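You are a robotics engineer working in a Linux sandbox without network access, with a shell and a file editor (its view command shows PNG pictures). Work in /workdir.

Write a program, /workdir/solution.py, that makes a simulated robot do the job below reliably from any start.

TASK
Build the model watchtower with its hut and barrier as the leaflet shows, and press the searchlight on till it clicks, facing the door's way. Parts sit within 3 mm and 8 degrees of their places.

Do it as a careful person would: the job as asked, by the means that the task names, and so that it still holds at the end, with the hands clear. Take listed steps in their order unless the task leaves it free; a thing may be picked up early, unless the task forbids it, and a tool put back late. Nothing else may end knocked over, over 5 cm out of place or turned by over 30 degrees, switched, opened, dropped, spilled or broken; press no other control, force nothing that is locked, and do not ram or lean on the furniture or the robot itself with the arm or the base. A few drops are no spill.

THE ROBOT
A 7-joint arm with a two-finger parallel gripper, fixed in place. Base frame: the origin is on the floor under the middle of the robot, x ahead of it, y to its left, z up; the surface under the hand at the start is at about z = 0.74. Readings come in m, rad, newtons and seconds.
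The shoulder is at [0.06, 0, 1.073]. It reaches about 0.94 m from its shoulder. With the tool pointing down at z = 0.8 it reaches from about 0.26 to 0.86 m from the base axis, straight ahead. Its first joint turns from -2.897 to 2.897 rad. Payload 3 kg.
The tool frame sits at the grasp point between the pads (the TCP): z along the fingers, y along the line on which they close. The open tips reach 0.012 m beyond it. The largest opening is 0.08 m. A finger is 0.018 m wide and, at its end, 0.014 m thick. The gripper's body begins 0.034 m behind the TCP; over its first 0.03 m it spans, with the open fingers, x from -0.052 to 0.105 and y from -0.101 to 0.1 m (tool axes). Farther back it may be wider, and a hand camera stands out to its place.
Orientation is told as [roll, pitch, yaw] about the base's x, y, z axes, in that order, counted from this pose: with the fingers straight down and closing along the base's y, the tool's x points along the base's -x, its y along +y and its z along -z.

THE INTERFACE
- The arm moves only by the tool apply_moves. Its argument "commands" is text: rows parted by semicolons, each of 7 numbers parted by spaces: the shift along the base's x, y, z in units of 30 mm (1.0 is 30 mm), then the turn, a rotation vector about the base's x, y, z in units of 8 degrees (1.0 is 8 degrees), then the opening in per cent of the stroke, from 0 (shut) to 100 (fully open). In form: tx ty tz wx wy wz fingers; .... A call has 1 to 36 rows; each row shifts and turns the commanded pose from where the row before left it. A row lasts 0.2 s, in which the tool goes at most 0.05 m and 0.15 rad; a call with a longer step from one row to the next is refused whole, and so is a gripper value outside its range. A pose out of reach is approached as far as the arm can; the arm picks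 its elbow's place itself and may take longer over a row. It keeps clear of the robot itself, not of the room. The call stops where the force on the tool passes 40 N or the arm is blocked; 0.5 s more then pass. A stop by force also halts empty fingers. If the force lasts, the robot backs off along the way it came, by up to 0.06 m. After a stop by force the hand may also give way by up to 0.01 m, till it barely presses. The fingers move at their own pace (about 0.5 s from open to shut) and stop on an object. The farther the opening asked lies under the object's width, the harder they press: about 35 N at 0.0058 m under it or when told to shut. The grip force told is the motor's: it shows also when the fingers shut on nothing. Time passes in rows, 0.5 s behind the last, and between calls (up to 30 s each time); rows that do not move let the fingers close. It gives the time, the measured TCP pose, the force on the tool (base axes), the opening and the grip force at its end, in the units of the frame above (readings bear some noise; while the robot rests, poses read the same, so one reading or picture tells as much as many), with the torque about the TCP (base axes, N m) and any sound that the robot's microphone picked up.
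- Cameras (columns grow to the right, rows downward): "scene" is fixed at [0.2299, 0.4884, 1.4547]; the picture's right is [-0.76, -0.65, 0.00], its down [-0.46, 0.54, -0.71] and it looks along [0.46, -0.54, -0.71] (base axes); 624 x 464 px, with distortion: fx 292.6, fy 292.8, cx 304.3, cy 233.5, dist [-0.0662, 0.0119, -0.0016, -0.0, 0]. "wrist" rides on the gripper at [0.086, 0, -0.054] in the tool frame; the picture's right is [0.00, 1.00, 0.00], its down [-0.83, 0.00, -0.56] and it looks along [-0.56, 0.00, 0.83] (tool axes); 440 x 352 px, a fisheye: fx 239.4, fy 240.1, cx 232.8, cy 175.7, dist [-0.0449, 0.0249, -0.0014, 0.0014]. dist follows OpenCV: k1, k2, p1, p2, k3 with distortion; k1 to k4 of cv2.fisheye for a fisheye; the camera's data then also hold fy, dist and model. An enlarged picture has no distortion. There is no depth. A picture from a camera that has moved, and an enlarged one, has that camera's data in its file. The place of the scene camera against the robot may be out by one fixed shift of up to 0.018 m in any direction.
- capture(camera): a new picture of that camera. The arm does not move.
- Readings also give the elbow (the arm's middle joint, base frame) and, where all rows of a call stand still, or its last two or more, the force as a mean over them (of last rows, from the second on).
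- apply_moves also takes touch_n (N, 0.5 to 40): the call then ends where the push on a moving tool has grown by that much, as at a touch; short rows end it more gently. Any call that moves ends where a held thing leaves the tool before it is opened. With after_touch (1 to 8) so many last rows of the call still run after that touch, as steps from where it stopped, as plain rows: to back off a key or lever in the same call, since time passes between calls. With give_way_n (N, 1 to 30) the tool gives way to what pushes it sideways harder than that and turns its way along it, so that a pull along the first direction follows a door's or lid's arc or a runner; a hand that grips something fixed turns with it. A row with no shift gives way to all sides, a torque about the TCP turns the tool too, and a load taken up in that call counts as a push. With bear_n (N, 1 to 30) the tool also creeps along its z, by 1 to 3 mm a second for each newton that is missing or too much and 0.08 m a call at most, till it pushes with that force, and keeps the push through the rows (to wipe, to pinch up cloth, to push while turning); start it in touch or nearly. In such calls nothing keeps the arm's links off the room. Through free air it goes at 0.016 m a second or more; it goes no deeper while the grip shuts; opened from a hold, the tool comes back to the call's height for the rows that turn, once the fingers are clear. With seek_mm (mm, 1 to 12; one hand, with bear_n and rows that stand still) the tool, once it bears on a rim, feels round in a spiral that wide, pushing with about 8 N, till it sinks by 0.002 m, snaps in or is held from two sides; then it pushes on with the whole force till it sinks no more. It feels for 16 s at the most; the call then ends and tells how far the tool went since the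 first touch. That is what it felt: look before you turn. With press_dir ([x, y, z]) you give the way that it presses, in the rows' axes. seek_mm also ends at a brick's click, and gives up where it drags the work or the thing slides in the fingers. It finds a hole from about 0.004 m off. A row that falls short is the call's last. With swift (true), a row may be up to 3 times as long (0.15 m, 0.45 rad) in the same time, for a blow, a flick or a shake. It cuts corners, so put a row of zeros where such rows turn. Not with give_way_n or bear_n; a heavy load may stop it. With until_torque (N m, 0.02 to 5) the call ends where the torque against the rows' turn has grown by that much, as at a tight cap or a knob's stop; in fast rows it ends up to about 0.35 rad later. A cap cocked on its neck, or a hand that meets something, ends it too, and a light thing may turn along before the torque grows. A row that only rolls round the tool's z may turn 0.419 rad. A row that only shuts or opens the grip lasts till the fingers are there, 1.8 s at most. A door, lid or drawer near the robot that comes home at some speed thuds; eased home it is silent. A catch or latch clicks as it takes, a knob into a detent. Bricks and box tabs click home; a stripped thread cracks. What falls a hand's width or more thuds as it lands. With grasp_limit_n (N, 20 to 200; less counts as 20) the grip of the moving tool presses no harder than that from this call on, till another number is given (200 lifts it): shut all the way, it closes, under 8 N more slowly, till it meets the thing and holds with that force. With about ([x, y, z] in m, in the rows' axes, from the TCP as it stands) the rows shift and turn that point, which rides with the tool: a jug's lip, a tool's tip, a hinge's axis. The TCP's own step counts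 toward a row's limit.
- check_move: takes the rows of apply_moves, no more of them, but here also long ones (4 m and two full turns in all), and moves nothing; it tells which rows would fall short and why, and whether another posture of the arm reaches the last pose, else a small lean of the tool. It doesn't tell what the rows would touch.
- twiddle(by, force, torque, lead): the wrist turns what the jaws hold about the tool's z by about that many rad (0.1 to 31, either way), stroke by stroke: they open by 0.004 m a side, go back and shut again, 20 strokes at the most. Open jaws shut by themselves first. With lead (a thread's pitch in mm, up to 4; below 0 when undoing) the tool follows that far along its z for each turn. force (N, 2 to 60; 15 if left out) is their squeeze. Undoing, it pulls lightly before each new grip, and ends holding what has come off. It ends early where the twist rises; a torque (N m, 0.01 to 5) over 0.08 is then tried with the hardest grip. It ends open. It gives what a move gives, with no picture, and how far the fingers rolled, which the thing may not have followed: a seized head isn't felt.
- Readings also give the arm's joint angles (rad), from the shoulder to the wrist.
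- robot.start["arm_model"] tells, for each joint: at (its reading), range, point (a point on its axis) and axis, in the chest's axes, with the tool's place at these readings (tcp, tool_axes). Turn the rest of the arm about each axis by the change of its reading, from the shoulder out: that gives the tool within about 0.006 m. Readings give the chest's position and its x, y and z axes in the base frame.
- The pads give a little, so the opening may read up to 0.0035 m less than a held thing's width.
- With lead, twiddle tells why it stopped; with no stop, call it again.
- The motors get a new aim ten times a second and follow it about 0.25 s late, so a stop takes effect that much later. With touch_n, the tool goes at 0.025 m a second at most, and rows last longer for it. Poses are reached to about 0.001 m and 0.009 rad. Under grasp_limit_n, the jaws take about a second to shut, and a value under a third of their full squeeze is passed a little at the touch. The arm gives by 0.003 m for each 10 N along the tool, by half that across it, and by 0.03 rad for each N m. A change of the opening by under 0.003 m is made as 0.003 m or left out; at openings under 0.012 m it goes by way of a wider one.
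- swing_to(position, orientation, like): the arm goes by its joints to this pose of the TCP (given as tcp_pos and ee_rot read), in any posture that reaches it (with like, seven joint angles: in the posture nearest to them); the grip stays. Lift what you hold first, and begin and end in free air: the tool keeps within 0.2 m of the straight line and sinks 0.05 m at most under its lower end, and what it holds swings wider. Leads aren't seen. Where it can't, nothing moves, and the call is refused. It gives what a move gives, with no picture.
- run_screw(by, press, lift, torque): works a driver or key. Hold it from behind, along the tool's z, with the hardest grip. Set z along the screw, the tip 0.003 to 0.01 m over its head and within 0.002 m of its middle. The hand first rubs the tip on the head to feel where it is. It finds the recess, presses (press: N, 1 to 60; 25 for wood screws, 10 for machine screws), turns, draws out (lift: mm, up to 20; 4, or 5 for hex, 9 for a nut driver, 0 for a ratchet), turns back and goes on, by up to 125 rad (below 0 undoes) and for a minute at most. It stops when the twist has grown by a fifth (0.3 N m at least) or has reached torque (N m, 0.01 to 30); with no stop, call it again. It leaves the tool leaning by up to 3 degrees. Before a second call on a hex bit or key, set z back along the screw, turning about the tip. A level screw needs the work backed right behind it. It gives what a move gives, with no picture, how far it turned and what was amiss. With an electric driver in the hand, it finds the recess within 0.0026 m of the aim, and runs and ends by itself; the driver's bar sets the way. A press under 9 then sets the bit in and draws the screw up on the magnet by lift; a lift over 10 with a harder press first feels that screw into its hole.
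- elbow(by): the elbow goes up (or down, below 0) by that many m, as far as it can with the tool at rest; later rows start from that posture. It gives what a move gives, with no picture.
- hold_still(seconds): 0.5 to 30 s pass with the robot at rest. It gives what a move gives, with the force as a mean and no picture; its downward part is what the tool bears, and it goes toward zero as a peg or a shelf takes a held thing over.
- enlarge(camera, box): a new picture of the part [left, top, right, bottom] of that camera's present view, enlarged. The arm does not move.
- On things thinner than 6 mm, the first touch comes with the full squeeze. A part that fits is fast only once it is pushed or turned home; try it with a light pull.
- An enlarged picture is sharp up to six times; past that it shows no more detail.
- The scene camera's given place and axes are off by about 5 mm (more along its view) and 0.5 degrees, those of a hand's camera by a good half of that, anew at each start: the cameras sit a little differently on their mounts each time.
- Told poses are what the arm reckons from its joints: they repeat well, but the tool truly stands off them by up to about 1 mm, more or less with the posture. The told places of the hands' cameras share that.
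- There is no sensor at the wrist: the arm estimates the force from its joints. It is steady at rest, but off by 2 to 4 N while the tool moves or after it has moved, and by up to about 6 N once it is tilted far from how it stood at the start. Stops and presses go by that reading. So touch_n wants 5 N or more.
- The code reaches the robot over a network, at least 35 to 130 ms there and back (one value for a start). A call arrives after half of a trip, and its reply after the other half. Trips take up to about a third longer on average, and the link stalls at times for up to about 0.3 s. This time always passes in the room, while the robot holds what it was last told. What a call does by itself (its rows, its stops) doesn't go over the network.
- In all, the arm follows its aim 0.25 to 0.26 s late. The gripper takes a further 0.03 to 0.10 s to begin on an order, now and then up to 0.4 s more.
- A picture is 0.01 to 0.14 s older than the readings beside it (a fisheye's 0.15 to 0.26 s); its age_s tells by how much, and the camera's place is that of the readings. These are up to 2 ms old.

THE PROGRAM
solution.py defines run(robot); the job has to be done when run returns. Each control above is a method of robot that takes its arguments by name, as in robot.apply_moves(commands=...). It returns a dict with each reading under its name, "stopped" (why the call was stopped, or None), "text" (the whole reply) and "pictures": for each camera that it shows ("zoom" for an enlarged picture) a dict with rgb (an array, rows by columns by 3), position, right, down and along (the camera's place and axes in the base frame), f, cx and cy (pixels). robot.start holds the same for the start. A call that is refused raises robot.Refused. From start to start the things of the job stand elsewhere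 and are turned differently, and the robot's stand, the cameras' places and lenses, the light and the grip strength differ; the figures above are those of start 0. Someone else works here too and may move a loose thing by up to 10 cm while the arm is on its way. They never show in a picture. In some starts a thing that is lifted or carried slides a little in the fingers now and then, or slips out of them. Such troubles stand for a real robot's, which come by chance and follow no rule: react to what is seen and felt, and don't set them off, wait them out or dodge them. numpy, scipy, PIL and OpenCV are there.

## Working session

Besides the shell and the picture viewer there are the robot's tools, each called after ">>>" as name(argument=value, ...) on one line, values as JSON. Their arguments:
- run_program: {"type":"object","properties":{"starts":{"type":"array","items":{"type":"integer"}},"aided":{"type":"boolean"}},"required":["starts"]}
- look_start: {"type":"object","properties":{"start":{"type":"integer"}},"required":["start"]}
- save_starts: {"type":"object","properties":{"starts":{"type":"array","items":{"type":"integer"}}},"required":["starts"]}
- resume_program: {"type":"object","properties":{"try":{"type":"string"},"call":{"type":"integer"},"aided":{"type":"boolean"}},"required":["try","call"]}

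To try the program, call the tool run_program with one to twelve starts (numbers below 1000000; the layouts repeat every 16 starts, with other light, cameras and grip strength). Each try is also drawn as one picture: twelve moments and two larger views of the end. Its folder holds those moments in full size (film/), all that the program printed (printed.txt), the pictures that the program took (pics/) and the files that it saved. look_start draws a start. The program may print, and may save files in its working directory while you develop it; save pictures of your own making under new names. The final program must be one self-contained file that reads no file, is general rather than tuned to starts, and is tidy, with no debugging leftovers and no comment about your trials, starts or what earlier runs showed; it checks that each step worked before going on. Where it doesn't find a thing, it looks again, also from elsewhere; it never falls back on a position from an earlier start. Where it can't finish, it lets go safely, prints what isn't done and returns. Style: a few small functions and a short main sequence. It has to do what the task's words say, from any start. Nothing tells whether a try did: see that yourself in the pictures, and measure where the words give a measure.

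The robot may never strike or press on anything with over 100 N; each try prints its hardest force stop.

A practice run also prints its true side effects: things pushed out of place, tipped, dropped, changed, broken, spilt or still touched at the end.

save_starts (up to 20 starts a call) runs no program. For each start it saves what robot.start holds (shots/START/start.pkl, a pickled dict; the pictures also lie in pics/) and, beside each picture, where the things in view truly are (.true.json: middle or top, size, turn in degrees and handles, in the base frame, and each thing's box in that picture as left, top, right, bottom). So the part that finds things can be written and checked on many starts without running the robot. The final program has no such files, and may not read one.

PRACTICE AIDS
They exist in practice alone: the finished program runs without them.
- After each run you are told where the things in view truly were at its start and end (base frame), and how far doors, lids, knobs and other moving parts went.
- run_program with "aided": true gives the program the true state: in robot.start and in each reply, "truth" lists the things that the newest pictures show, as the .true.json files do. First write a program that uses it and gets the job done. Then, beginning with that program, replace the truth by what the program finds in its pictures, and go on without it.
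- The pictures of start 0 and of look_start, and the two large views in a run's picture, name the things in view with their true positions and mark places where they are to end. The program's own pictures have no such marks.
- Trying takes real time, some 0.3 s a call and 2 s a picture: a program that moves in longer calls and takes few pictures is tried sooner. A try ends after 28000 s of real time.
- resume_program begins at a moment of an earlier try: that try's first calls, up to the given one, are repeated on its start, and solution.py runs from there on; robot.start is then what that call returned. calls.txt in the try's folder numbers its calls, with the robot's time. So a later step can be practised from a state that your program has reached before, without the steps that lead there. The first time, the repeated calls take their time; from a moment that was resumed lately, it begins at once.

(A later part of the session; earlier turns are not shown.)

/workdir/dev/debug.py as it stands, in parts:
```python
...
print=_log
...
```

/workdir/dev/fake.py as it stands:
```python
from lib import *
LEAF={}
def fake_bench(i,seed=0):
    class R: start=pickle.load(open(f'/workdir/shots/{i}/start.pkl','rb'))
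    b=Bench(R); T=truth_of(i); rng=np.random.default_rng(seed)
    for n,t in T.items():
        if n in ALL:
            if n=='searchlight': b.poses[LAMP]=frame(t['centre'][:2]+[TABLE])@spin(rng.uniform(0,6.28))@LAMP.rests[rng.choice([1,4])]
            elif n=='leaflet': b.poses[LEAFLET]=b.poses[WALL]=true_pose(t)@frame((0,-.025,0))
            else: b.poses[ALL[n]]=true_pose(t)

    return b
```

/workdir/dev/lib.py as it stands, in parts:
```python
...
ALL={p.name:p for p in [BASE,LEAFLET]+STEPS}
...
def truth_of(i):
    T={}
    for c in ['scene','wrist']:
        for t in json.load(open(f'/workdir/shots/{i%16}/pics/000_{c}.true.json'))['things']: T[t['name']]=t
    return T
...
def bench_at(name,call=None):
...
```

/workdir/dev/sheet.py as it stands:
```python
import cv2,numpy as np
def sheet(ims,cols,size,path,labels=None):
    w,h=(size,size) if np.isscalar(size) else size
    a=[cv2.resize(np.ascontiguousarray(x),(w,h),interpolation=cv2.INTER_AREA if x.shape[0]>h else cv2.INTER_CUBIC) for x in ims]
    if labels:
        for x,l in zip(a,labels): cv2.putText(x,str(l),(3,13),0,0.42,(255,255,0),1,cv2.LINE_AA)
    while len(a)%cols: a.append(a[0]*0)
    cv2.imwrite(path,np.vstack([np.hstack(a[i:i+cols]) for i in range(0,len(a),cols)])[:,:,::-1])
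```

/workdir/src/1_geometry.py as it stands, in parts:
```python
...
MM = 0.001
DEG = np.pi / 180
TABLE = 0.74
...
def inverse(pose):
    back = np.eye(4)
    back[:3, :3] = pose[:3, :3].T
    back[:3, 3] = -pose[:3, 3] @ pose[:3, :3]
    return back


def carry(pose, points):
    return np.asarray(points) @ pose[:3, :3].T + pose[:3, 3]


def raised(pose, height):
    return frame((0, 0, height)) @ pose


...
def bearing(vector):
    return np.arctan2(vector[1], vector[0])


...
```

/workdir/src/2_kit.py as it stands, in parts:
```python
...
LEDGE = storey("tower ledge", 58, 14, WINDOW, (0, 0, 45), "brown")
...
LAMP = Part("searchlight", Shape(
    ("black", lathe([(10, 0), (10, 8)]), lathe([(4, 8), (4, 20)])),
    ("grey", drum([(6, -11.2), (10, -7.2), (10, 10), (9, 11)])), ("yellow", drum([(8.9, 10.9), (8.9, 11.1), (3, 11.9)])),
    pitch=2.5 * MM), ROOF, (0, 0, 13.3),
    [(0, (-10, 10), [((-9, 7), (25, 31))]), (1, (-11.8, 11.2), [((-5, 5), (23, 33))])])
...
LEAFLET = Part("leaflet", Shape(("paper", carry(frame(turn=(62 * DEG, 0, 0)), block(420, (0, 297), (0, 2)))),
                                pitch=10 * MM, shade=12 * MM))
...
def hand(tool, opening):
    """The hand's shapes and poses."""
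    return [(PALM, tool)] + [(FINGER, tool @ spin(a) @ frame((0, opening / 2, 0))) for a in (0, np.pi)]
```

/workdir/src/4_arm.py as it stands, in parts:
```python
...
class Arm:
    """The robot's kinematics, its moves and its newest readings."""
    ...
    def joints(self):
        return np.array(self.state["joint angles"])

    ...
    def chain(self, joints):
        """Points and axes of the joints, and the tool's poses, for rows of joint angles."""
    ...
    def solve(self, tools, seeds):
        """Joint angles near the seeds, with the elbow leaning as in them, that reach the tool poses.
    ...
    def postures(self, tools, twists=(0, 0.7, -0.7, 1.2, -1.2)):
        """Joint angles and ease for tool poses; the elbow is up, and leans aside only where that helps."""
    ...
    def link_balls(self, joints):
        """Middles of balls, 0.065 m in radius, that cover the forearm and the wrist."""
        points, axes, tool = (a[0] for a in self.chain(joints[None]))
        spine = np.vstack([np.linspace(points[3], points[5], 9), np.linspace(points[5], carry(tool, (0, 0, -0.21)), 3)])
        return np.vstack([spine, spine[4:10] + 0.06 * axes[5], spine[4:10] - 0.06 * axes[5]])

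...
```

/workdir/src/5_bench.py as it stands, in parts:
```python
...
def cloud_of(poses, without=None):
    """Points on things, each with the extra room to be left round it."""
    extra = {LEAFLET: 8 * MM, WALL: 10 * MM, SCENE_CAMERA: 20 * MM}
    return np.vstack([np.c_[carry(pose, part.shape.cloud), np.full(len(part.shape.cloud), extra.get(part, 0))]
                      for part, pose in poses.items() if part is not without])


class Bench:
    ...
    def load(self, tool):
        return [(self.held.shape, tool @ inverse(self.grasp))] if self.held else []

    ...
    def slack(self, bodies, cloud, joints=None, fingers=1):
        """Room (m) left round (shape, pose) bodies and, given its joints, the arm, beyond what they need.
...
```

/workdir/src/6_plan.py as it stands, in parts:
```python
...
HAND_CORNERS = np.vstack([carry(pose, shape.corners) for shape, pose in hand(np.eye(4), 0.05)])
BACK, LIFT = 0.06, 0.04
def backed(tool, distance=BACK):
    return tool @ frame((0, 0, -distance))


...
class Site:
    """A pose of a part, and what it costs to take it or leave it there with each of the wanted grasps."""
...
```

```bash
cd /workdir && cut -c1-200 runs/018_start50/log.txt | grep -v " held \| support \| aim \|Trying" | awk '{n=$1; sub("#","",n); if (n+0<400) print}' | grep -v " grip \| take " | head -70;  cut -c1-200 runs/018_start52/log.txt | grep  "plan\|TROUBLE\|down" | head -30
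```

```text
113 200s survey mount [-1.6 -3.1 -1.3] [-0.1 -0.   0.1] missing []
116 210s plan railed roof STOP grasp [-9.   0.  19.5] z[ 0.3 -0.  -0.9] x[ 0.9 -0.   0.3] span58 open74/74 goal[499.3 292.  740. ] up1.0 j3 0.0/-0.6 cpu55
136 251s down T [-0.2  0.4 -0.1] [-0.1 -0.1  0.1] [0.2, -0.4, -1.2]
140 255s after railed roof [ 0.1 -0.6  0.6] [-0.9  0.3  0. ] m0.75/1.03 [499.4 291.6 752.3] T[499 291 752] y151 t0
140 255s plan searchlight None cpu58
140 255s plan sentry hut FINAL grasp [ 0.   0.  30.8] z[ 0.  0. -1.] x[-1.  0.  0.] span34 open50/50 goal[528.4 498.2 762. ] up1.0 j3 0.0/0.0 cpu59
157 285s down T [0.3 0.1 0.6] [-0.1  0.   0.1] [-0.3, 0.1, -0.7]
161 289s after sentry hut [-0.2  0.4  0.4] [-0.2  0.  -0. ] m0.86/0.39 [528.3 498.7 786.9] T[528 498 786] y-50 t0
161 289s plan searchlight None cpu60
161 289s plan door storey FINAL grasp [ 0.   0.  45.3] z[ 0.3 -0.  -0.9] x[ 0.9 -0.   0.3] span44 open60/60 goal[469.4 557.1 762. ] up1.0 j3 0.0/0.0 cpu61
179 321s down T [ 0.6 -0.1  1.7] [ 0.2 -0.   0.1] [1.1, 0.5, 0.9]
183 325s after door storey [-0.1  0.   0.6] [-0.   0.3  0.2] m0.82/0.54 [469.4 557.1 792.6] T[469 557 792] y-50 t0
183 325s plan searchlight None cpu62
183 325s plan pointed roof FINAL grasp [ 0.   0.  16.5] z[ 0.  0. -1.] x[ 1. -0.  0.] span42 open58/58 goal[528.4 498.2 804. ] up1.0 j3 0.0/0.0 cpu72
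199 358s down T [0.  0.5 1.3] [-0.1 -0.  -0.2] [-0.1, 0.1, 0.7]
203 362s after pointed roof [-0.2  0.9  0.1] [-0.5  0.2 -0.3] m0.82/0.32 [528.3 499.2 815.7] T[528 498 815] y129 t0
203 362s plan searchlight None cpu73
203 362s plan slit storey FINAL grasp [ 0.   0.  28.8] z[ 0.   0.2 -1. ] x[-0.  -1.  -0.2] span44 open60/60 goal[469.4 557.1 814. ] up1.0 j3 0.0/0.0 cpu74
217 386s down T [0.4 0.7 0.5] [ 0.  -0.1 -0.1] [-0.7, 0.3, 0.3]
221 390s after slit storey [0.  1.  0.2] [-0.3  0.2  0.1] m0.94/0.47 [469.5 558.2 837.2] T[469 557 837] y130 t0
221 390s plan searchlight None cpu75
221 390s plan door stair FINAL grasp [ 0.  -5.5 19.5] z[-0.   0.3 -0.9] x[-0.   0.9  0.3] span24 open40/40 goal[445.6 537.5 762. ] up1.0 j3 0.0/0.5 cpu77
236 414s down T [0.2 0.2 0.1] [-0.1  0.3 -0.1] [0.1, -1.9, -0.4]
240 418s after door stair [0. 0. 0.] [0. 0. 0.] m0.00/0.00 [442.5 534.9 771. ] T[442 535 771] y-50 t0
246 428s after door stair [ 0.2  0.7 -0.4] [ 0.3 -0.3  0.1] m0.89/0.24 [442.7 535.5 770.6] T[442 535 771] y-50 t0
246 428s plan searchlight None cpu79
246 428s plan window storey FINAL grasp [ 0.   0.  34.3] z[-0.  -0.2 -1. ] x[-0.  -1.   0.2] span44 open60/60 goal[469.4 557.1 852. ] up1.0 j3 0.0/0.0 cpu80
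260 452s down T [-0.   0.1  0. ] [-0.2  0.  -0.2] [0.9, 0.3, -0.1]
264 456s after window storey [0.3 0.5 0.7] [-0.4 -0.  -0.1] m0.87/0.57 [469.7 557.8 879.2] T[469 558 878] y-141 t0
264 456s plan searchlight None cpu81
264 456s plan striped barrier FINAL grasp [ 5.5  0.  28.8] z[-0.5  0.  -0.9] x[-0.9  0.   0.5] span22 open38/38 goal[483.2 442.3 762. ] up1.0 j3 0.6/0.0 cpu90
282 494s down T [-0.2 -0.1  1.8] [0.2 0.1 0.4] [-2.1, 1.3, 0.9]
286 498s after striped barrier [-0.3  0.6  0.8] [-0.6 -0.5  0.4] m0.94/0.31 [465.5 463.8 774.5] T[466 463 774] y-50 t0
286 498s plan searchlight None cpu92
286 498s plan tower ledge FINAL grasp [ 0.   0.  16.5] z[ 0.  0. -1.] x[-0.  1.  0.] span58 open74/74 goal[469.4 557.1 897. ] up1.0 j3 -0.7/0.0 cpu95
304 533s down None [0.5 0.1 0.1] [ 0.1 -0.1  0.3] [-0.9, -1.8, 7.7]
308 537s after tower ledge [-0.6  1.8  0.5] [-0.  -0.  -0.1] m0.88/0.49 [468.8 559.  908.5] T[469 558 908] y40 t0
308 537s plan searchlight None cpu98
308 537s plan lookout cabin FINAL grasp [ 0.  0. 24.] z[ 0.  0. -1.] x[ 1. -0.  0.] span54 open70/70 goal[469.4 557.1 911. ] up1.0 j3 0.0/0.0 cpu99
326 570s down None [-0.1  0.7  0.3] [ 0.  -0.1  0.1] [-0.4, -1.3, 6.1]
330 574s after lookout cabin [-0.2  2.3  0.9] [-0.2  0.1 -0. ] m0.89/0.68 [469.3 559.5 933.9] T[468 558 933] y130 t0
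330 574s plan searchlight None cpu101
330 574s plan railed roof FINAL grasp [ 0.  0. 18.] z[-0.2  0.  -1. ] x[-1.   0.   0.2] span58 open74/74 goal[469.4 557.1 947. ] up1.0 j3 0.0/0.0 cpu109
346 615s down T [ 0.6  0.3 -0.5] [ 0.2  0.1 -0.4] [-1.9, 1.1, 0.8]
350 619s after railed roof [-0.6  0.4  0.6] [ 0.1 -0.  -0.3] m0.68/1.02 [468.8 557.5 959.3] T[469 558 959] y129 t0
350 619s plan searchlight None cpu116
350 619s TROUBLE no grasp reaches the searchlight
353 623s seen tower base [ 0.2 -1.   0.7] [ 0.1 -0.1  0. ] m0.86/1.90 [476.5 516.3 755.8] T[476 517 755] y-50 t0
354 623s after sentry hut [ 0.8  0.7 -0.7] [-0.   0.1  1.5] m0.61/0.12 [529.2 498.9 785.8] T[528 498 786] y-51 t0
358 630s after sentry hut [ 0.5  0.7 -0.6] [ 0.3 -0.2 -0.2] m0.86/0.22 [528.8 498.8 785.9] T[528 498 786] y-51 t0
359 630s after door storey [-0.4  0.5  0. ] [-0.5  0.2  0.2] m0.86/0.25 [469.1 557.8 792. ] T[469 557 792] y-50 t0
360 630s after pointed roof [1.4 3.1 0.4] [ 0.1 -0.  -0.3] m0.88/0.23 [529.8 501.3 816. ] T[528 498 815] y129 t0
361 630s after slit storey [-0.1  2.2  0.2] [ 0.  -0.1  0.3] m0.90/0.27 [469.3 559.3 837.2] T[469 557 837] y130 t0
362 630s after door stair [-0.2 -0.8  0.6] [ 0.1 -0.2 -0.3] m0.89/0.22 [442.3 534.2 771.6] T[442 535 771] y-50 t0
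363 630s after window storey [0.1 2.7 1.2] [0.1 0.1 0.2] m0.85/0.26 [469.5 559.7 879.7] T[469 558 878] y-140 t0
364 630s after striped barrier [ 0.4  1.5 -0.8] [-0.4 -0.3  0.9] m0.88/0.39 [466.1 464.5 773. ] T[466 463 774] y-50 t0
365 630s after tower ledge [-0.5  0.9  0.6] [-0.1  0.2  0.4] m0.61/0.14 [468.9 558.  908.6] T[469 558 908] y40 t0
366 630s after lookout cabin [-0.6  1.4  0.4] [ 0.3  0.1 -0. ] m0.96/0.43 [468.8 558.4 933.4] T[469 558 933] y129 t0
367 630s after railed roof [0.5 3.1 0.5] [-0.4 -1.1  1.3] m0.65/0.22 [469.7 560.3 959.2] T[469 558 959] y129 t0
367 630s plan searchlight None cpu117
367 630s TROUBLE no grasp reaches the searchlight
371 638s seen tower base [ 0.9 -0.2  0.8] [ 0.3 -0.  -0.2] m0.91/1.89 [477.2 517.1 756. ] T[476 517 755] y-50 t0
372 638s after sentry hut [ 0.7  0.5 -0.7] [0.  0.1 1. ] m0.62/0.12 [529.2 498.7 785.8] T[528 498 786] y-51 t0
373 638s after door storey [ 0.4  1.4 -1.3] [-0.6  0.6  1.5] m0.87/0.17 [470.1 558.8 790.7] T[469 557 792] y-50 t0
374 638s after pointed roof [ 2.9  1.9 -1.6] [ 0.5 -0.3 -0.3] m0.82/0.35 [531.2 500.  814. ] T[528 498 815] y129 t0
375 638s after slit storey [-1.8 -1.5  3.6] [0.3 1.1 1.3] m0.88/0.32 [468.  555.5 840.6] T[469 557 837] y130 t0
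375 638s after slit storey no view
375 638s after slit storey no view
375 638s after slit storey no view
376 638s after door stair [ 0.8  1.2 -0.9] [0.3 0.2 0.3] m0.91/0.20 [443.3 536.1 770.1] T[442 535 771] y-50 t0
125 230s plan tower ledge None cpu56
125 230s plan sentry hut FINAL grasp [ 0.   0.  30.8] z[-0.  -0.2 -1. ] x[-0.  -1.   0.2] span34 open50/50 goal[362.  552.6 762. ] up1.0 j3 0.0/0.0 cpu59
141 264s down T [0.3 0.2 0.1] [-0.1  0.   0.2] [0.4, 0.0, 1.1]
145 268s plan tower ledge None cpu61
145 268s plan door storey FINAL grasp [ 0.   0.  41.7] z[-0.2  0.  -1. ] x[-1.   0.   0.2] span44 open60/60 goal[297.1 604.9 762. ] up1.0 j3 0.0/0.0 cpu62
148 273s TROUBLE the door storey is not where it was
158 289s plan tower ledge None cpu68
158 289s plan door storey FINAL grasp [ 0.   0.  41.7] z[ 0.   0.2 -1. ] x[-0.  -1.  -0.2] span44 open60/60 goal[297.1 604.9 762. ] up1.0 j3 0.0/0.0 cpu69
174 317s down T [-0.4  0.1  1. ] [ 0.  -0.3  0.3] [0.6, 0.7, 0.8]
178 320s plan tower ledge None cpu71
178 320s plan pointed roof FINAL grasp [ 0.   0.  16.5] z[ 0.  0. -1.] x[ 1. -0.  0.] span42 open58/58 goal[362.  552.6 804. ] up1.0 j3 0.0/0.0 cpu76
195 355s down T [-0.2  0.4  0.9] [ 0.2 -0.1 -0.3] [0.4, -0.8, 0.6]
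199 359s plan tower ledge None cpu78
199 359s plan slit storey FINAL grasp [ 0.   0.  25.7] z[ 0.  0. -1.] x[-0. -1.  0.] span44 open60/60 goal[297.1 604.9 814. ] up1.0 j3 0.0/0.0 cpu79
214 386s down T [ 0.6  0.3 -0.4] [-0.2 -0.1  0.1] [0.4, -0.4, 1.8]
218 390s plan tower ledge None cpu80
218 390s plan door stair FINAL grasp [ 0.  -5.5 19.5] z[-0.   0.3 -0.9] x[-0.   0.9  0.3] span24 open40/40 goal[275.5 582.9 762. ] up1.0 j3 0.0/0.6 cpu82
237 426s down T [-0.7  0.7  0.3] [ 0.  -0.1  0.3] [-0.4, -0.9, 2.5]
246 439s plan tower ledge None cpu85
246 439s plan window storey FINAL grasp [ 0.   0.  34.3] z[ 0.  0. -1.] x[-1.  0.  0.] span44 open60/60 goal[297.1 604.9 852. ] up1.0 j3 0.0/0.0 cpu86
261 463s down T [ 0.2 -0.1  0.2] [-0.1  0.   0.2] [0.3, 0.1, 3.2]
265 467s plan tower ledge None cpu88
265 467s plan striped barrier FINAL grasp [  0.  -12.8  16. ] z[ 0.  0. -1.] x[-0. -1.  0.] span22 open38/38 goal[323.  492.3 762. ] up1.0 j3 0.0/0.0 cpu90
282 498s down T [ 0.3  0.4 -0.4] [ 0.2 -0.3 -0.4] [0.1, 1.3, 2.8]
286 502s plan tower ledge None cpu93
286 502s TROUBLE no grasp reaches the tower ledge
297 508s plan tower ledge None cpu95
297 508s TROUBLE no grasp reaches the tower ledge
308 515s plan tower ledge None cpu97
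308 515s TROUBLE no grasp reaches the tower ledge
```

```bash
cd /workdir && cat > dev/q1.py <<'EOF'
from lib import *
for run,call,part in (('018_start50',140,LAMP),('018_start52',125,LEDGE)):
    b=bench_at(run,call)
    pose=b.poses[part]; print(run,part.name,carry(pose,part.shape.middle),'r',np.hypot(*pose[:2,3]),'bearing',bearing(pose[:3,3])/DEG,'axes',pose[:3,:3].T)
    print('leaflet',b.poses[LEAFLET][:3,3],bearing(b.poses[LEAFLET][:,0])/DEG, 'local',carry(inverse(b.poses[LEAFLET]),pose[:3,3]))
    s=Site(b,part,pose,cloud_of(b.poses,part))
    g=s.grasps
    ups=s.tools[:,2]; ok=((ups[:, :3] @ HAND_CORNERS.T).min(1) + ups[:, 3] > TABLE + 1.6 * MM) & (ups[:, 2] < 0.01)
    for f in np.unique(g.families[ok]):
        idx=np.flatnonzero(ok&(g.families==f)); t=s.tools[idx[0]]
        j,e=b.arm.postures(t[None]); e2=[b.arm.solve(n[None],j)[1][0] for n in (backed(t),raised(t,LIFT))]
        if e[0]>-0.9:
            rooms=[(b.slack(hand(s.tools[i],g.spans[i]+6*MM),s.cloud,None,4),b.slack([],s.cloud,j[0])) for i in idx[:25]]
            print(f,len(idx),'z',t[:3,2],'y',t[:3,1],'ease %.2f'%e[0],np.round(e2,2),j[0],np.max(rooms,0)/MM)
EOF
OMP_NUM_THREADS=1 python dev/q1.py
```

```text
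018_start50 searchlight [0.79 0.46 0.75] r 0.9181847047629851 bearing 29.217303841527542 axes [[-0.02 -0.02  1.  ]
 [ 0.85  0.52  0.03]
 [-0.52  0.85  0.01]]
leaflet [0.59 0.67 0.74] -45.934608969336296 local [ 0.31 -0.01  0.01]
018_start52 tower ledge [0.26 0.84 0.75] r 0.8827025500972594 bearing 72.5288029913165 axes [[ 0.85  0.53  0.  ]
 [-0.53  0.85 -0.  ]
 [-0.   -0.    1.  ]]
leaflet [0.46 0.79 0.74] -46.87255353927018 local [-0.17 -0.1   0.  ]
23 30 z [-0.4   0.65 -0.64] y [0.85 0.53 0.  ] ease 0.07 [0.37 0.27] [1.12 1.52 0.4  0.62 0.61 0.63 1.62] [-2.35 -4.78]
131 30 z [ 0.65  0.4  -0.64] y [ 0.53 -0.85  0.  ] ease 0.10 [0.35 0.29] [ 1.55  1.51 -0.4   0.65 -0.62  0.6  -1.63] [ 3.04 -8.26]
```

```bash
cd /workdir && cat > dev/q2.py <<'EOF'
from lib import *
for i in range(16):
    st=pickle.load(open(f'/workdir/shots/{i}/start.pkl','rb'))
    class R: start=st
    a=Arm(R); sh=a.points[1]
    T=truth_of(i)
    d=sorted([(np.hypot(*(np.array(t['centre'])-sh)[:2]),n) for n,t in T.items() if n in ALL and n!='leaflet'],reverse=True)
    print(i,'sh',sh,len(d),'base %.2f'%np.hypot(*(np.array(T['tower base']['centre'])-sh)[:2]),' '.join('%s %.3f'%(n.split()[-1] if n.split()[-1]not in('storey','roof') else n.split()[0],r) for r,n in d[:4]),'min %.2f'%d[-1][0])
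print(a.limits.T, a.points, a.rest)
EOF
OMP_NUM_THREADS=1 python dev/q2.py; cat dev/p3.py
```

```text
0 sh [0.06 0.   1.07] 12 base 0.68 slit 0.878 door 0.821 cabin 0.799 pointed 0.759 min 0.36
1 sh [ 0.06 -0.    1.07] 12 base 0.58 hut 0.888 ledge 0.772 cabin 0.754 searchlight 0.727 min 0.40
2 sh [0.06 0.   1.07] 12 base 0.66 searchlight 0.864 door 0.832 slit 0.802 railed 0.795 min 0.47
3 sh [ 0.06 -0.    1.07] 12 base 0.60 hut 0.773 stair 0.763 slit 0.761 window 0.722 min 0.45
4 sh [0.06 0.   1.07] 12 base 0.62 ledge 0.868 hut 0.820 stair 0.803 pointed 0.726 min 0.52
5 sh [0.06 0.   1.07] 12 base 0.57 hut 0.855 barrier 0.712 cabin 0.708 ledge 0.663 min 0.45
6 sh [0.06 0.   1.07] 12 base 0.65 stair 0.874 cabin 0.865 slit 0.775 hut 0.751 min 0.44
7 sh [0.06 0.   1.07] 12 base 0.46 door 0.786 slit 0.774 hut 0.720 barrier 0.686 min 0.45
8 sh [0.06 0.   1.07] 12 base 0.58 stair 0.854 railed 0.732 cabin 0.724 pointed 0.714 min 0.33
9 sh [ 0.06 -0.    1.07] 12 base 0.48 stair 0.872 hut 0.833 pointed 0.723 ledge 0.710 min 0.36
10 sh [ 0.06 -0.    1.07] 12 base 0.58 pointed 0.826 hut 0.798 ledge 0.795 cabin 0.781 min 0.44
11 sh [0.06 0.   1.07] 12 base 0.69 stair 0.834 cabin 0.785 base 0.693 slit 0.676 min 0.41
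12 sh [ 0.06 -0.    1.07] 12 base 0.53 slit 0.804 barrier 0.778 hut 0.754 window 0.701 min 0.36
13 sh [ 0.06 -0.    1.07] 12 base 0.67 railed 0.827 cabin 0.813 pointed 0.796 door 0.763 min 0.45
14 sh [ 0.06 -0.    1.07] 12 base 0.65 slit 0.799 ledge 0.728 window 0.718 pointed 0.712 min 0.40
15 sh [0.06 0.   1.07] 12 base 0.69 stair 0.873 slit 0.826 door 0.766 ledge 0.756 min 0.43
[[-2.86 -1.73 -2.86  0.1  -2.86 -0.58 -3.65]
 [ 2.86  1.73  2.86  3.04  2.86  3.12  2.08]] [[ 0.06  0.    1.07]
 [ 0.06  0.    1.07]
 [ 0.   -0.02  1.38]
 [ 0.08 -0.03  1.4 ]
 [ 0.45 -0.1   1.29]
 [ 0.45 -0.1   1.29]
 [ 0.54 -0.12  1.18]] [ 0.28 -0.19 -0.5   2.22 -0.1   1.08 -0.16]
from fake import *
np.set_printoptions(suppress=True,linewidth=200,precision=2)
def upto(i,part):
    b=fake_bench(i)
    for p in STEPS[:STEPS.index(part)]: b.poses[p]=b.poses[p.under]@p.seat
    return b
def why(b,p,pose,n=6):
    s=Site(b,p,pose,b.cloud([p])); G=s.grasps; best={}
    for f in np.unique(G.families[s.strain<np.inf]):
      for i in np.flatnonzero((G.families==f)&(s.strain<np.inf))[::3]:
        tool=s.tools[i]; r=[]
        for sh,q in hand(tool,G.spans[i]+6*MM):
            near=s.cloud[np.linalg.norm(s.cloud[:,:3]-tool[:3,3],axis=1)<(.25 if sh is PALM else .08)]
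            r.append(min((-sh.depth(carry(inverse(q),near[:,:3]))-near[:,3]).min(),carry(q,sh.corners)[:,2].min()-TABLE)-(4*MM if sh is PALM else 1.5*MM))
        r.append((cdist(b.arm.link_balls(s.joints[i]),s.cloud[:,:3])-s.cloud[:,3]).min()-.075)
        if f not in best or min(r)>min(best[f][0]): best[f]=(r,G.tools[i][:3,3],s.joints[i],s.room(i,G.spans[i]+6*MM))
        if min(r)<-.025: break
    for f in sorted(best,key=lambda f:-min(best[f][0]))[:n]: print(f//72,f//36%2,f%36*10-180,(np.array(best[f][0])/MM).round(1),(best[f][1]/MM).round(1),best[f][2],round(best[f][3]/MM,1))
if __name__=='__main__':
    b=upto(12,STAIR); why(b,STAIR,b.poses[BASE]@STAIR.seat)
    q=b.poses[BASE]@STAIR.seat
    for t in range(10,70,10):
        print(t,*b.arm.postures([q@frame((0,-.007,.016))@spin(-np.pi/2)@frame(turn=(0,t*DEG,0))@DOWN]))
    b=upto(1,HUT); q=b.poses[HUT]
    for k in range(4):
      for t in (-50,-40,-30,30,40,50):
        tool=q@frame((0,0,.03))@spin(k*np.pi/2)@frame(turn=(0,t*DEG,0))@DOWN
        j,e=b.arm.postures([tool,backed(tool),raised(tool,.04)])
        if e.max()>-1: print(k,t,j[0],e)
```

```bash
cd /workdir && cat > dev/q3.py <<'EOF'
from lib import *
ims=[]
for i in (1,3,7,9,12,14):
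    st=pickle.load(open(f'/workdir/shots/{i}/start.pkl','rb'))
    class R: start=st
    a=Arm(R); p=st['pictures']['scene']
    Rm=np.array([p[k] for k in('right','down','along')]); K=np.array([[p['f'],0,p['cx']],[0,p.get('fy',p['f']),p['cy']],[0,0,1]])
    im=cv2.resize(p['rgb'],None,fx=2,fy=2,interpolation=cv2.INTER_CUBIC)
    pts,ax,tool=(x[0] for x in a.chain(a.joints[None]))
    def pr(P): 
        L=(np.array(P)-p['position'])@Rm.T
        return cv2.projectPoints(L,np.zeros(3),np.zeros(3),K,np.array(p['dist']))[0][:,0]*2,L[:,2]
    B=a.link_balls(a.joints); px,z=pr(B)
    for k in (3,8,10,11,16,22):
        cv2.circle(im,tuple(px[k].astype(int)),int(.055/z[k]*p['f']*2),(0,255,255) if k<12 else (255,0,0) if k<18 else (0,0,255),1,cv2.LINE_AA)
    c=px[8].astype(int); x0=np.clip(c[0]-250,0,748); y0=np.clip(c[1]-200,0,428)
    ims.append(im[y0:y0+500,x0:x0+500])
sheet(ims,3,450,'/workdir/tmp/o.png',['1','3','7','9','12','14'])
EOF
OMP_NUM_THREADS=1 python dev/q3.py
```

```text
(no output)
```

View /workdir/tmp/o.png

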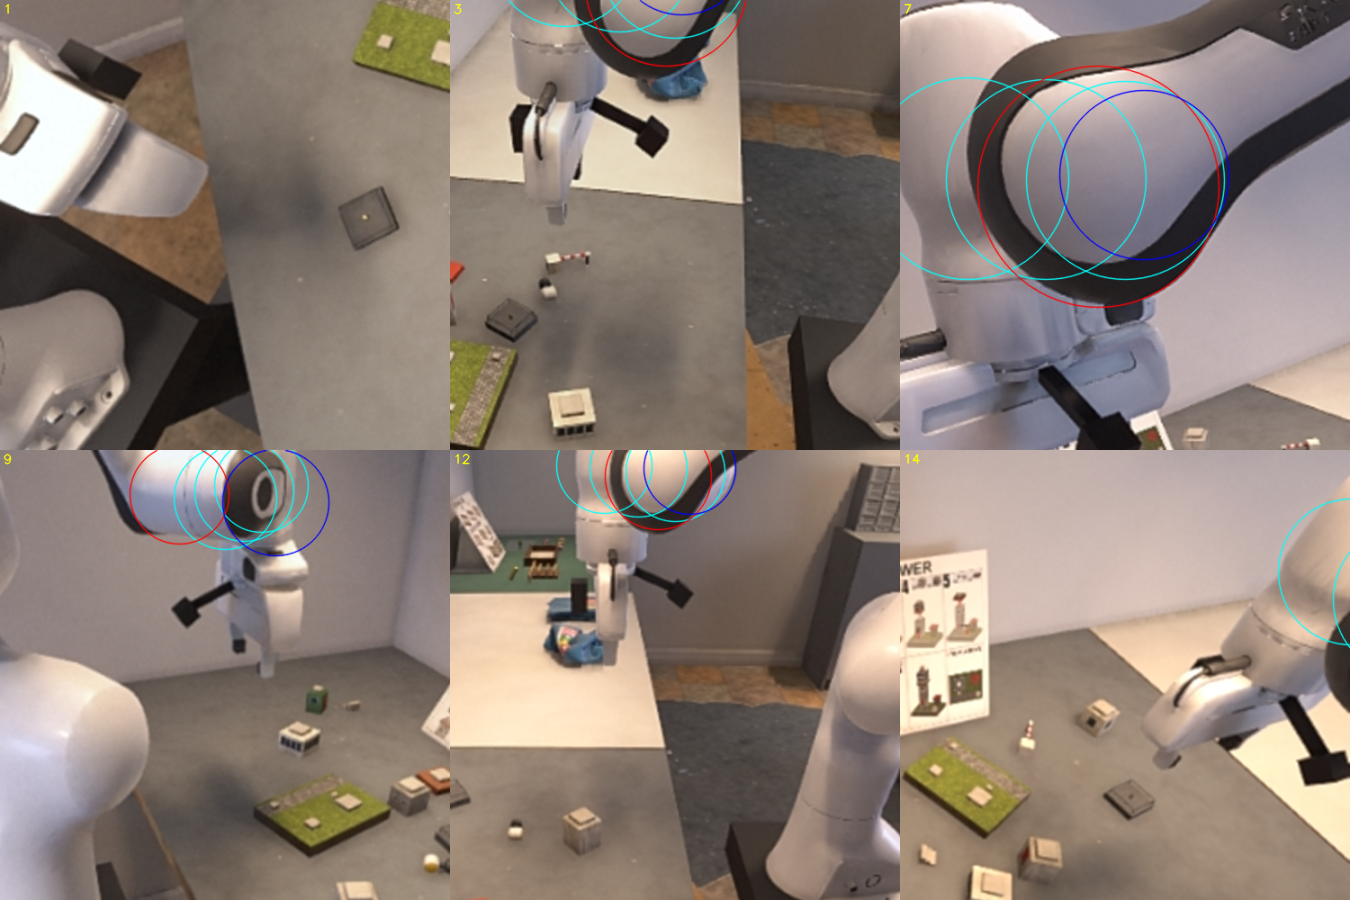

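```bash
cd /workdir && grep -n "^  #\|TROUBLE" runs/018_start50/log.txt | cut -c1-330 | head -20; grep -B3 -A3 "^383\|^38[4-9]\|^39[0-6]" runs/018_start50/log.txt | cut -c1-160 | tail -20; python - <<'EOF'
import pickle,numpy as np
np.set_printoptions(precision=2,suppress=True)
d=pickle.load(open('/workdir/runs/018_start50/states.pkl','rb'))
for k in (538,540,542): print(d['states'][k]['joints'])
EOF
```

```text
121:350 619s TROUBLE no grasp reaches the searchlight
136:367 630s TROUBLE no grasp reaches the searchlight
154:  #396 swing_to the force on the tool passed its limit at 43 N (the readings are from after the stop); the 
155:396 662s TROUBLE the arm stopped: the force on the tool passed its limit at 43 N (the readings are from after the stop); the commanded pose is now the measured one
157:  #397 swing_to None {'heard': 'thud'}
170:  #501 swing_to REFUSED it found no way there; nothing moved {'position': [-0.11203011939899503, 0.38499840703866817, 0.9421815116736559], 'orientation': [-5.551115123125783e-17, -0.17453292519943298, 0.9295251863102276], 'like': [2.01796713586884, -0.18704582010103124, 0.00022861013756887277, 2.6814848578031865, -0.28292337
171:  #523 swing_to REFUSED it found no way there; nothing moved {'position': [-0.18392039668706417, 0.4120505826757333, 1.0621544603902662], 'orientation': [0.0, 0.17453292519943298, 1.9906140441921385], 'like': [2.098791166540021, -0.09452512284710966, 0.0003695444110807285, 2.1722210885886906, 0.019379806893973617, 1.23752296
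172:  #531 swing_to REFUSED it found no way there; nothing moved {'position': [-0.17301669297049138, 0.43753488702125876, 0.9497589826648939], 'orientation': [-0.0990063842825527, -0.041815349238050414, 1.9086091868736368], 'like': [2.0598901195434225, 0.015786502211055514, 0.02282745941283018, 2.402199221311564, -0.163117280944
173:  #533 swing_to REFUSED it found no way there; nothing moved {'position': [-0.23083947399175692, 0.3568083847173038, 0.9421815116736559], 'orientation': [0.0, -0.17453292519943298, 1.2284886985778112], 'like': [2.2791504241232814, -0.08087123000871864, 0.0004174986387537814, 2.5634953105439955, -0.2748866082538196, 0.5895914
174:  #537 swing_to REFUSED it found no way there; nothing moved {'position': [-0.14877913733086623, 0.25554688353091015, 0.9479885838002065], 'orientation': [-0.7735278937386979, -0.6597419179254351, 1.9590648596465], 'like': [0.7982519456648052, 0.7962133281313066, 1.9175946426336792, 2.8009973728124673, -1.4256912782039892, 1
175:  #538 apply_moves None {'out of reach, approached as far as the arm can': "row 1 (row 1: the arm would meet the robot's body; short by 0.011 m and 0.07 rad)"}
176:538 967s TROUBLE the arm stopped: it fell short
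178:  #539 swing_to REFUSED it found no way there; nothing moved {'position': [-0.2063715790370798, 0.29518601310200776, 0.9824061310767536], 'orientation': [-0.29163052497981234, -0.49186746844660556, 1.5216145816568296], 'like': [0.7870322835543648, 1.1241373347294608, 1.9126166186179572, 2.593111449208346, -1.4134885073204568
179:  #540 apply_moves None {'out of reach, approached as far as the arm can': "row 1 (row 1: the arm would meet the robot's body; short by 0.005 m and 0.035 rad)"}
180:540 977s TROUBLE the arm stopped: it fell short
182:  #541 swing_to REFUSED it found no way there; nothing moved {'position': [-0.2063715790370798, 0.29518601310200776, 0.9824061310767536], 'orientation': [-0.29163052497981234, -0.49186746844660556, 1.5216145816568296], 'like': [0.7870322835543648, 1.1241373347294608, 1.9126166186179572, 2.593111449208346, -1.4134885073204568
183:  #542 apply_moves None {'out of reach, approached as far as the arm can': "row 1 (row 1: the arm would meet the robot's body; short by 0.005 m and 0.035 rad)"}
184:542 987s TROUBLE the arm stopped: it fell short
186:  #543 swing_to REFUSED it found no way there; nothing moved {'position': [-0.2063715790370798, 0.29518601310200776, 0.9824061310767536], 'orientation': [-0.29163052497981234, -0.49186746844660556, 1.5216145816568296], 'like': [0.7870322835543648, 1.1241373347294608, 1.9126166186179572, 2.593111449208346, -1.4134885073204568
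187:  #544 apply_moves None {'out of reach, approached as far as the arm can': "row 1 (row 1: the arm would meet the robot's body; short by 0.005 m and 0.035 rad)"}
377 638s after striped barrier [ 0.  -0.3  0.2] [-0.4 -0.1  0.5] m0.89/0.44 [465.9 462.8 774. ] T[466 463 774] y-50 t0
379 641s seen slit storey [0. 0. 0.] [0. 0. 0.] m0.48/0.63 [457.1 547.8 842.1] T[469 557 837] y130 t0
381 643s seen slit storey [0. 0. 0.] [0. 0. 0.] m0.69/0.14 [541.2 506.3 778.7] T[469 557 837] y130 t0
383 644s seen window storey [0. 0. 0.] [0. 0. 0.] m0.70/0.26 [466.7 568.9 787.8] T[469 558 878] y-140 t0
385 646s seen tower ledge [0. 0. 0.] [0. 0. 0.] m0.61/0.26 [445.1 550.3 775.7] T[469 558 908] y40 t0
387 648s seen lookout cabin [0. 0. 0.] [0. 0. 0.] m0.54/0.48 [534.8 495.8 784.7] T[469 558 933] y129 t0
389 649s seen railed roof [0. 0. 0.] [0. 0. 0.] m0.60/0.26 [537.7 562.6 788.8] T[469 558 959] y129 t0
  #396 swing_to the force on the tool passed its limit at 43 N (the readings are from after the stop); the 
396 662s TROUBLE the arm stopped: the force on the tool passed its limit at 43 N (the readings are from after the stop); the commanded pose is now the measured 
Trying anew: the arm stopped: the force on the tool passed its limit at 43 N (the readings are from after the stop); the commanded pose is now the measured one.
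  #397 swing_to None {'heard': 'thud'}
398 664s seen tower base [ 0.7 -1.1 -0. ] [ 0.2 -0.1 -0.1] m0.88/1.87 [476.9 516.2 755.1] T[476 517 755] y-50 t0
[ 0.79  1.48  1.91  2.38 -1.41  1.8   1.95]
[ 0.79  1.48  1.91  2.38 -1.41  1.8   1.95]
[ 0.79  1.48  1.91  2.38 -1.41  1.8   1.95]
```

```bash
cd /workdir && grep -H "REFUSED\|no way" runs/01[0-7]*/log.txt runs/018_start49/log.txt | cut -c1-520 | sed 's/\([0-9]\.[0-9][0-9]\)[0-9]*/\1/g' | head -12; grep -c REFUSED runs/018*/log.txt; python - <<'EOF'
import pickle
for i in (0,1,2):
    st=pickle.load(open(f'/workdir/shots/{i}/start.pkl','rb')); print(st['pictures']['scene']['position'])
EOF
```

```text
runs/014_start35/log.txt:  #409 swing_to REFUSED it found no way there; nothing moved
runs/014_start35/log.txt:409 729s TROUBLE the arm stopped: it found no way there; nothing moved
runs/018_start49/log.txt:  #1221 swing_to REFUSED it found no way there; nothing moved {'position': [0.18, -0.09, 1.13], 'orientation': [0.07, -0.22, -1.39], 'like': [-0.43, -1.62, 0.00, 2.93, -0.13, 1.64, 0.92]} [-0.17, -1.32, -0.11, 2.69, -0.27, 1.69, 1.13]
runs/018_start49/log.txt:  #1223 swing_to REFUSED it found no way there; nothing moved {'position': [0.16, -0.14, 1.18], 'orientation': [-0.00, -0.13, -0.85], 'like': [-0.99, -1.36, 0.00, 2.73, 0.01, 1.64, -0.13]} [-0.20, -1.63, -0.09, 2.92, -0.27, 1.69, 1.12]
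runs/018_start49/log.txt:  #1288 swing_to REFUSED it found no way there; nothing moved {'position': [0.24, -0.27, 1.29], 'orientation': [-0.33, -0.27, 0.25], 'like': [-1.09, -0.92, 0.00, 2.40, 0.19, 1.27, -1.32]} [-0.13, -0.49, 0.00, 1.91, -0.00, 1.43, -1.53]
runs/018_start49/log.txt:  #1296 swing_to REFUSED it found no way there; nothing moved {'position': [0.17, -0.12, 1.18], 'orientation': [0.0, 0.03, -1.49], 'like': [-0.87, -1.25, 0.00, 2.65, 0.02, 1.77, 0.62]} [-1.45, -0.96, -0.00, 2.56, 0.19, 1.43, -0.23]
runs/018_start49/log.txt:  #1968 swing_to REFUSED it found no way there; nothing moved {'position': [0.31, -0.11, 1.13], 'orientation': [0.31, -0.31, -1.56], 'like': [-0.30, -1.23, -0.00, 2.93, -0.22, 1.05, 1.28]} [-0.30, -0.53, 0.00, 2.55, -0.22, 1.05, 1.28]
runs/018_start49/log.txt:  #1970 swing_to REFUSED it found no way there; nothing moved {'position': [0.22, -0.24, 1.14], 'orientation': [-0.04, -0.37, -1.14], 'like': [-0.91, -1.11, -0.00, 2.83, -0.14, 1.07, 0.28]} [-0.16, -1.24, -0.11, 2.92, -0.37, 1.08, 1.40]
runs/018_start49/log.txt:  #1987 swing_to REFUSED it found no way there; nothing moved {'position': [0.27, -0.15, 1.15], 'orientation': [-0.26, -0.03, 0.74], 'like': [-0.62, -1.20, 0.01, 2.80, -0.00, 1.27, -1.35]} [-1.42, -1.14, -0.00, 2.75, -0.06, 1.28, -1.10]
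runs/018_start49/log.txt:  #2023 swing_to REFUSED it found no way there; nothing moved {'position': [0.30, -0.23, 1.11], 'orientation': [-0.19, -0.36, 0.07], 'like': [-0.80, -0.93, -0.00, 2.84, 0.18, 0.86, -0.94]} [0.39, -0.65, -0.01, 2.75, -0.04, 0.80, -0.74]
runs/018_start49/log.txt:  #2030 swing_to REFUSED it found no way there; nothing moved {'position': [0.17, -0.12, 1.18], 'orientation': [0.0, 0.03, -1.49], 'like': [-0.87, -1.25, 0.00, 2.65, 0.02, 1.77, 0.62]} [-1.46, -0.95, 0.0, 2.55, 0.20, 1.44, -0.23]
runs/018_start49/log.txt:  #2130 swing_to REFUSED it found no way there; nothing moved {'position': [0.28, -0.04, 1.02], 'orientation': [1.11e-16, 0.24, -0.98], 'like': [-0.33, -0.93, 0.00, 2.92, 0.15, 1.34, 0.60]} [-0.47, -0.68, -0.01, 2.88, 0.03, 1.05, -0.12]
runs/018_start48/log.txt:4
runs/018_start49/log.txt:13
runs/018_start50/log.txt:8
runs/018_start52/log.txt:0
[0.2299 0.4884 1.4547]
[ 0.4068 -0.4971  1.4488]
[ 0.2304 -0.4912  1.4533]
```

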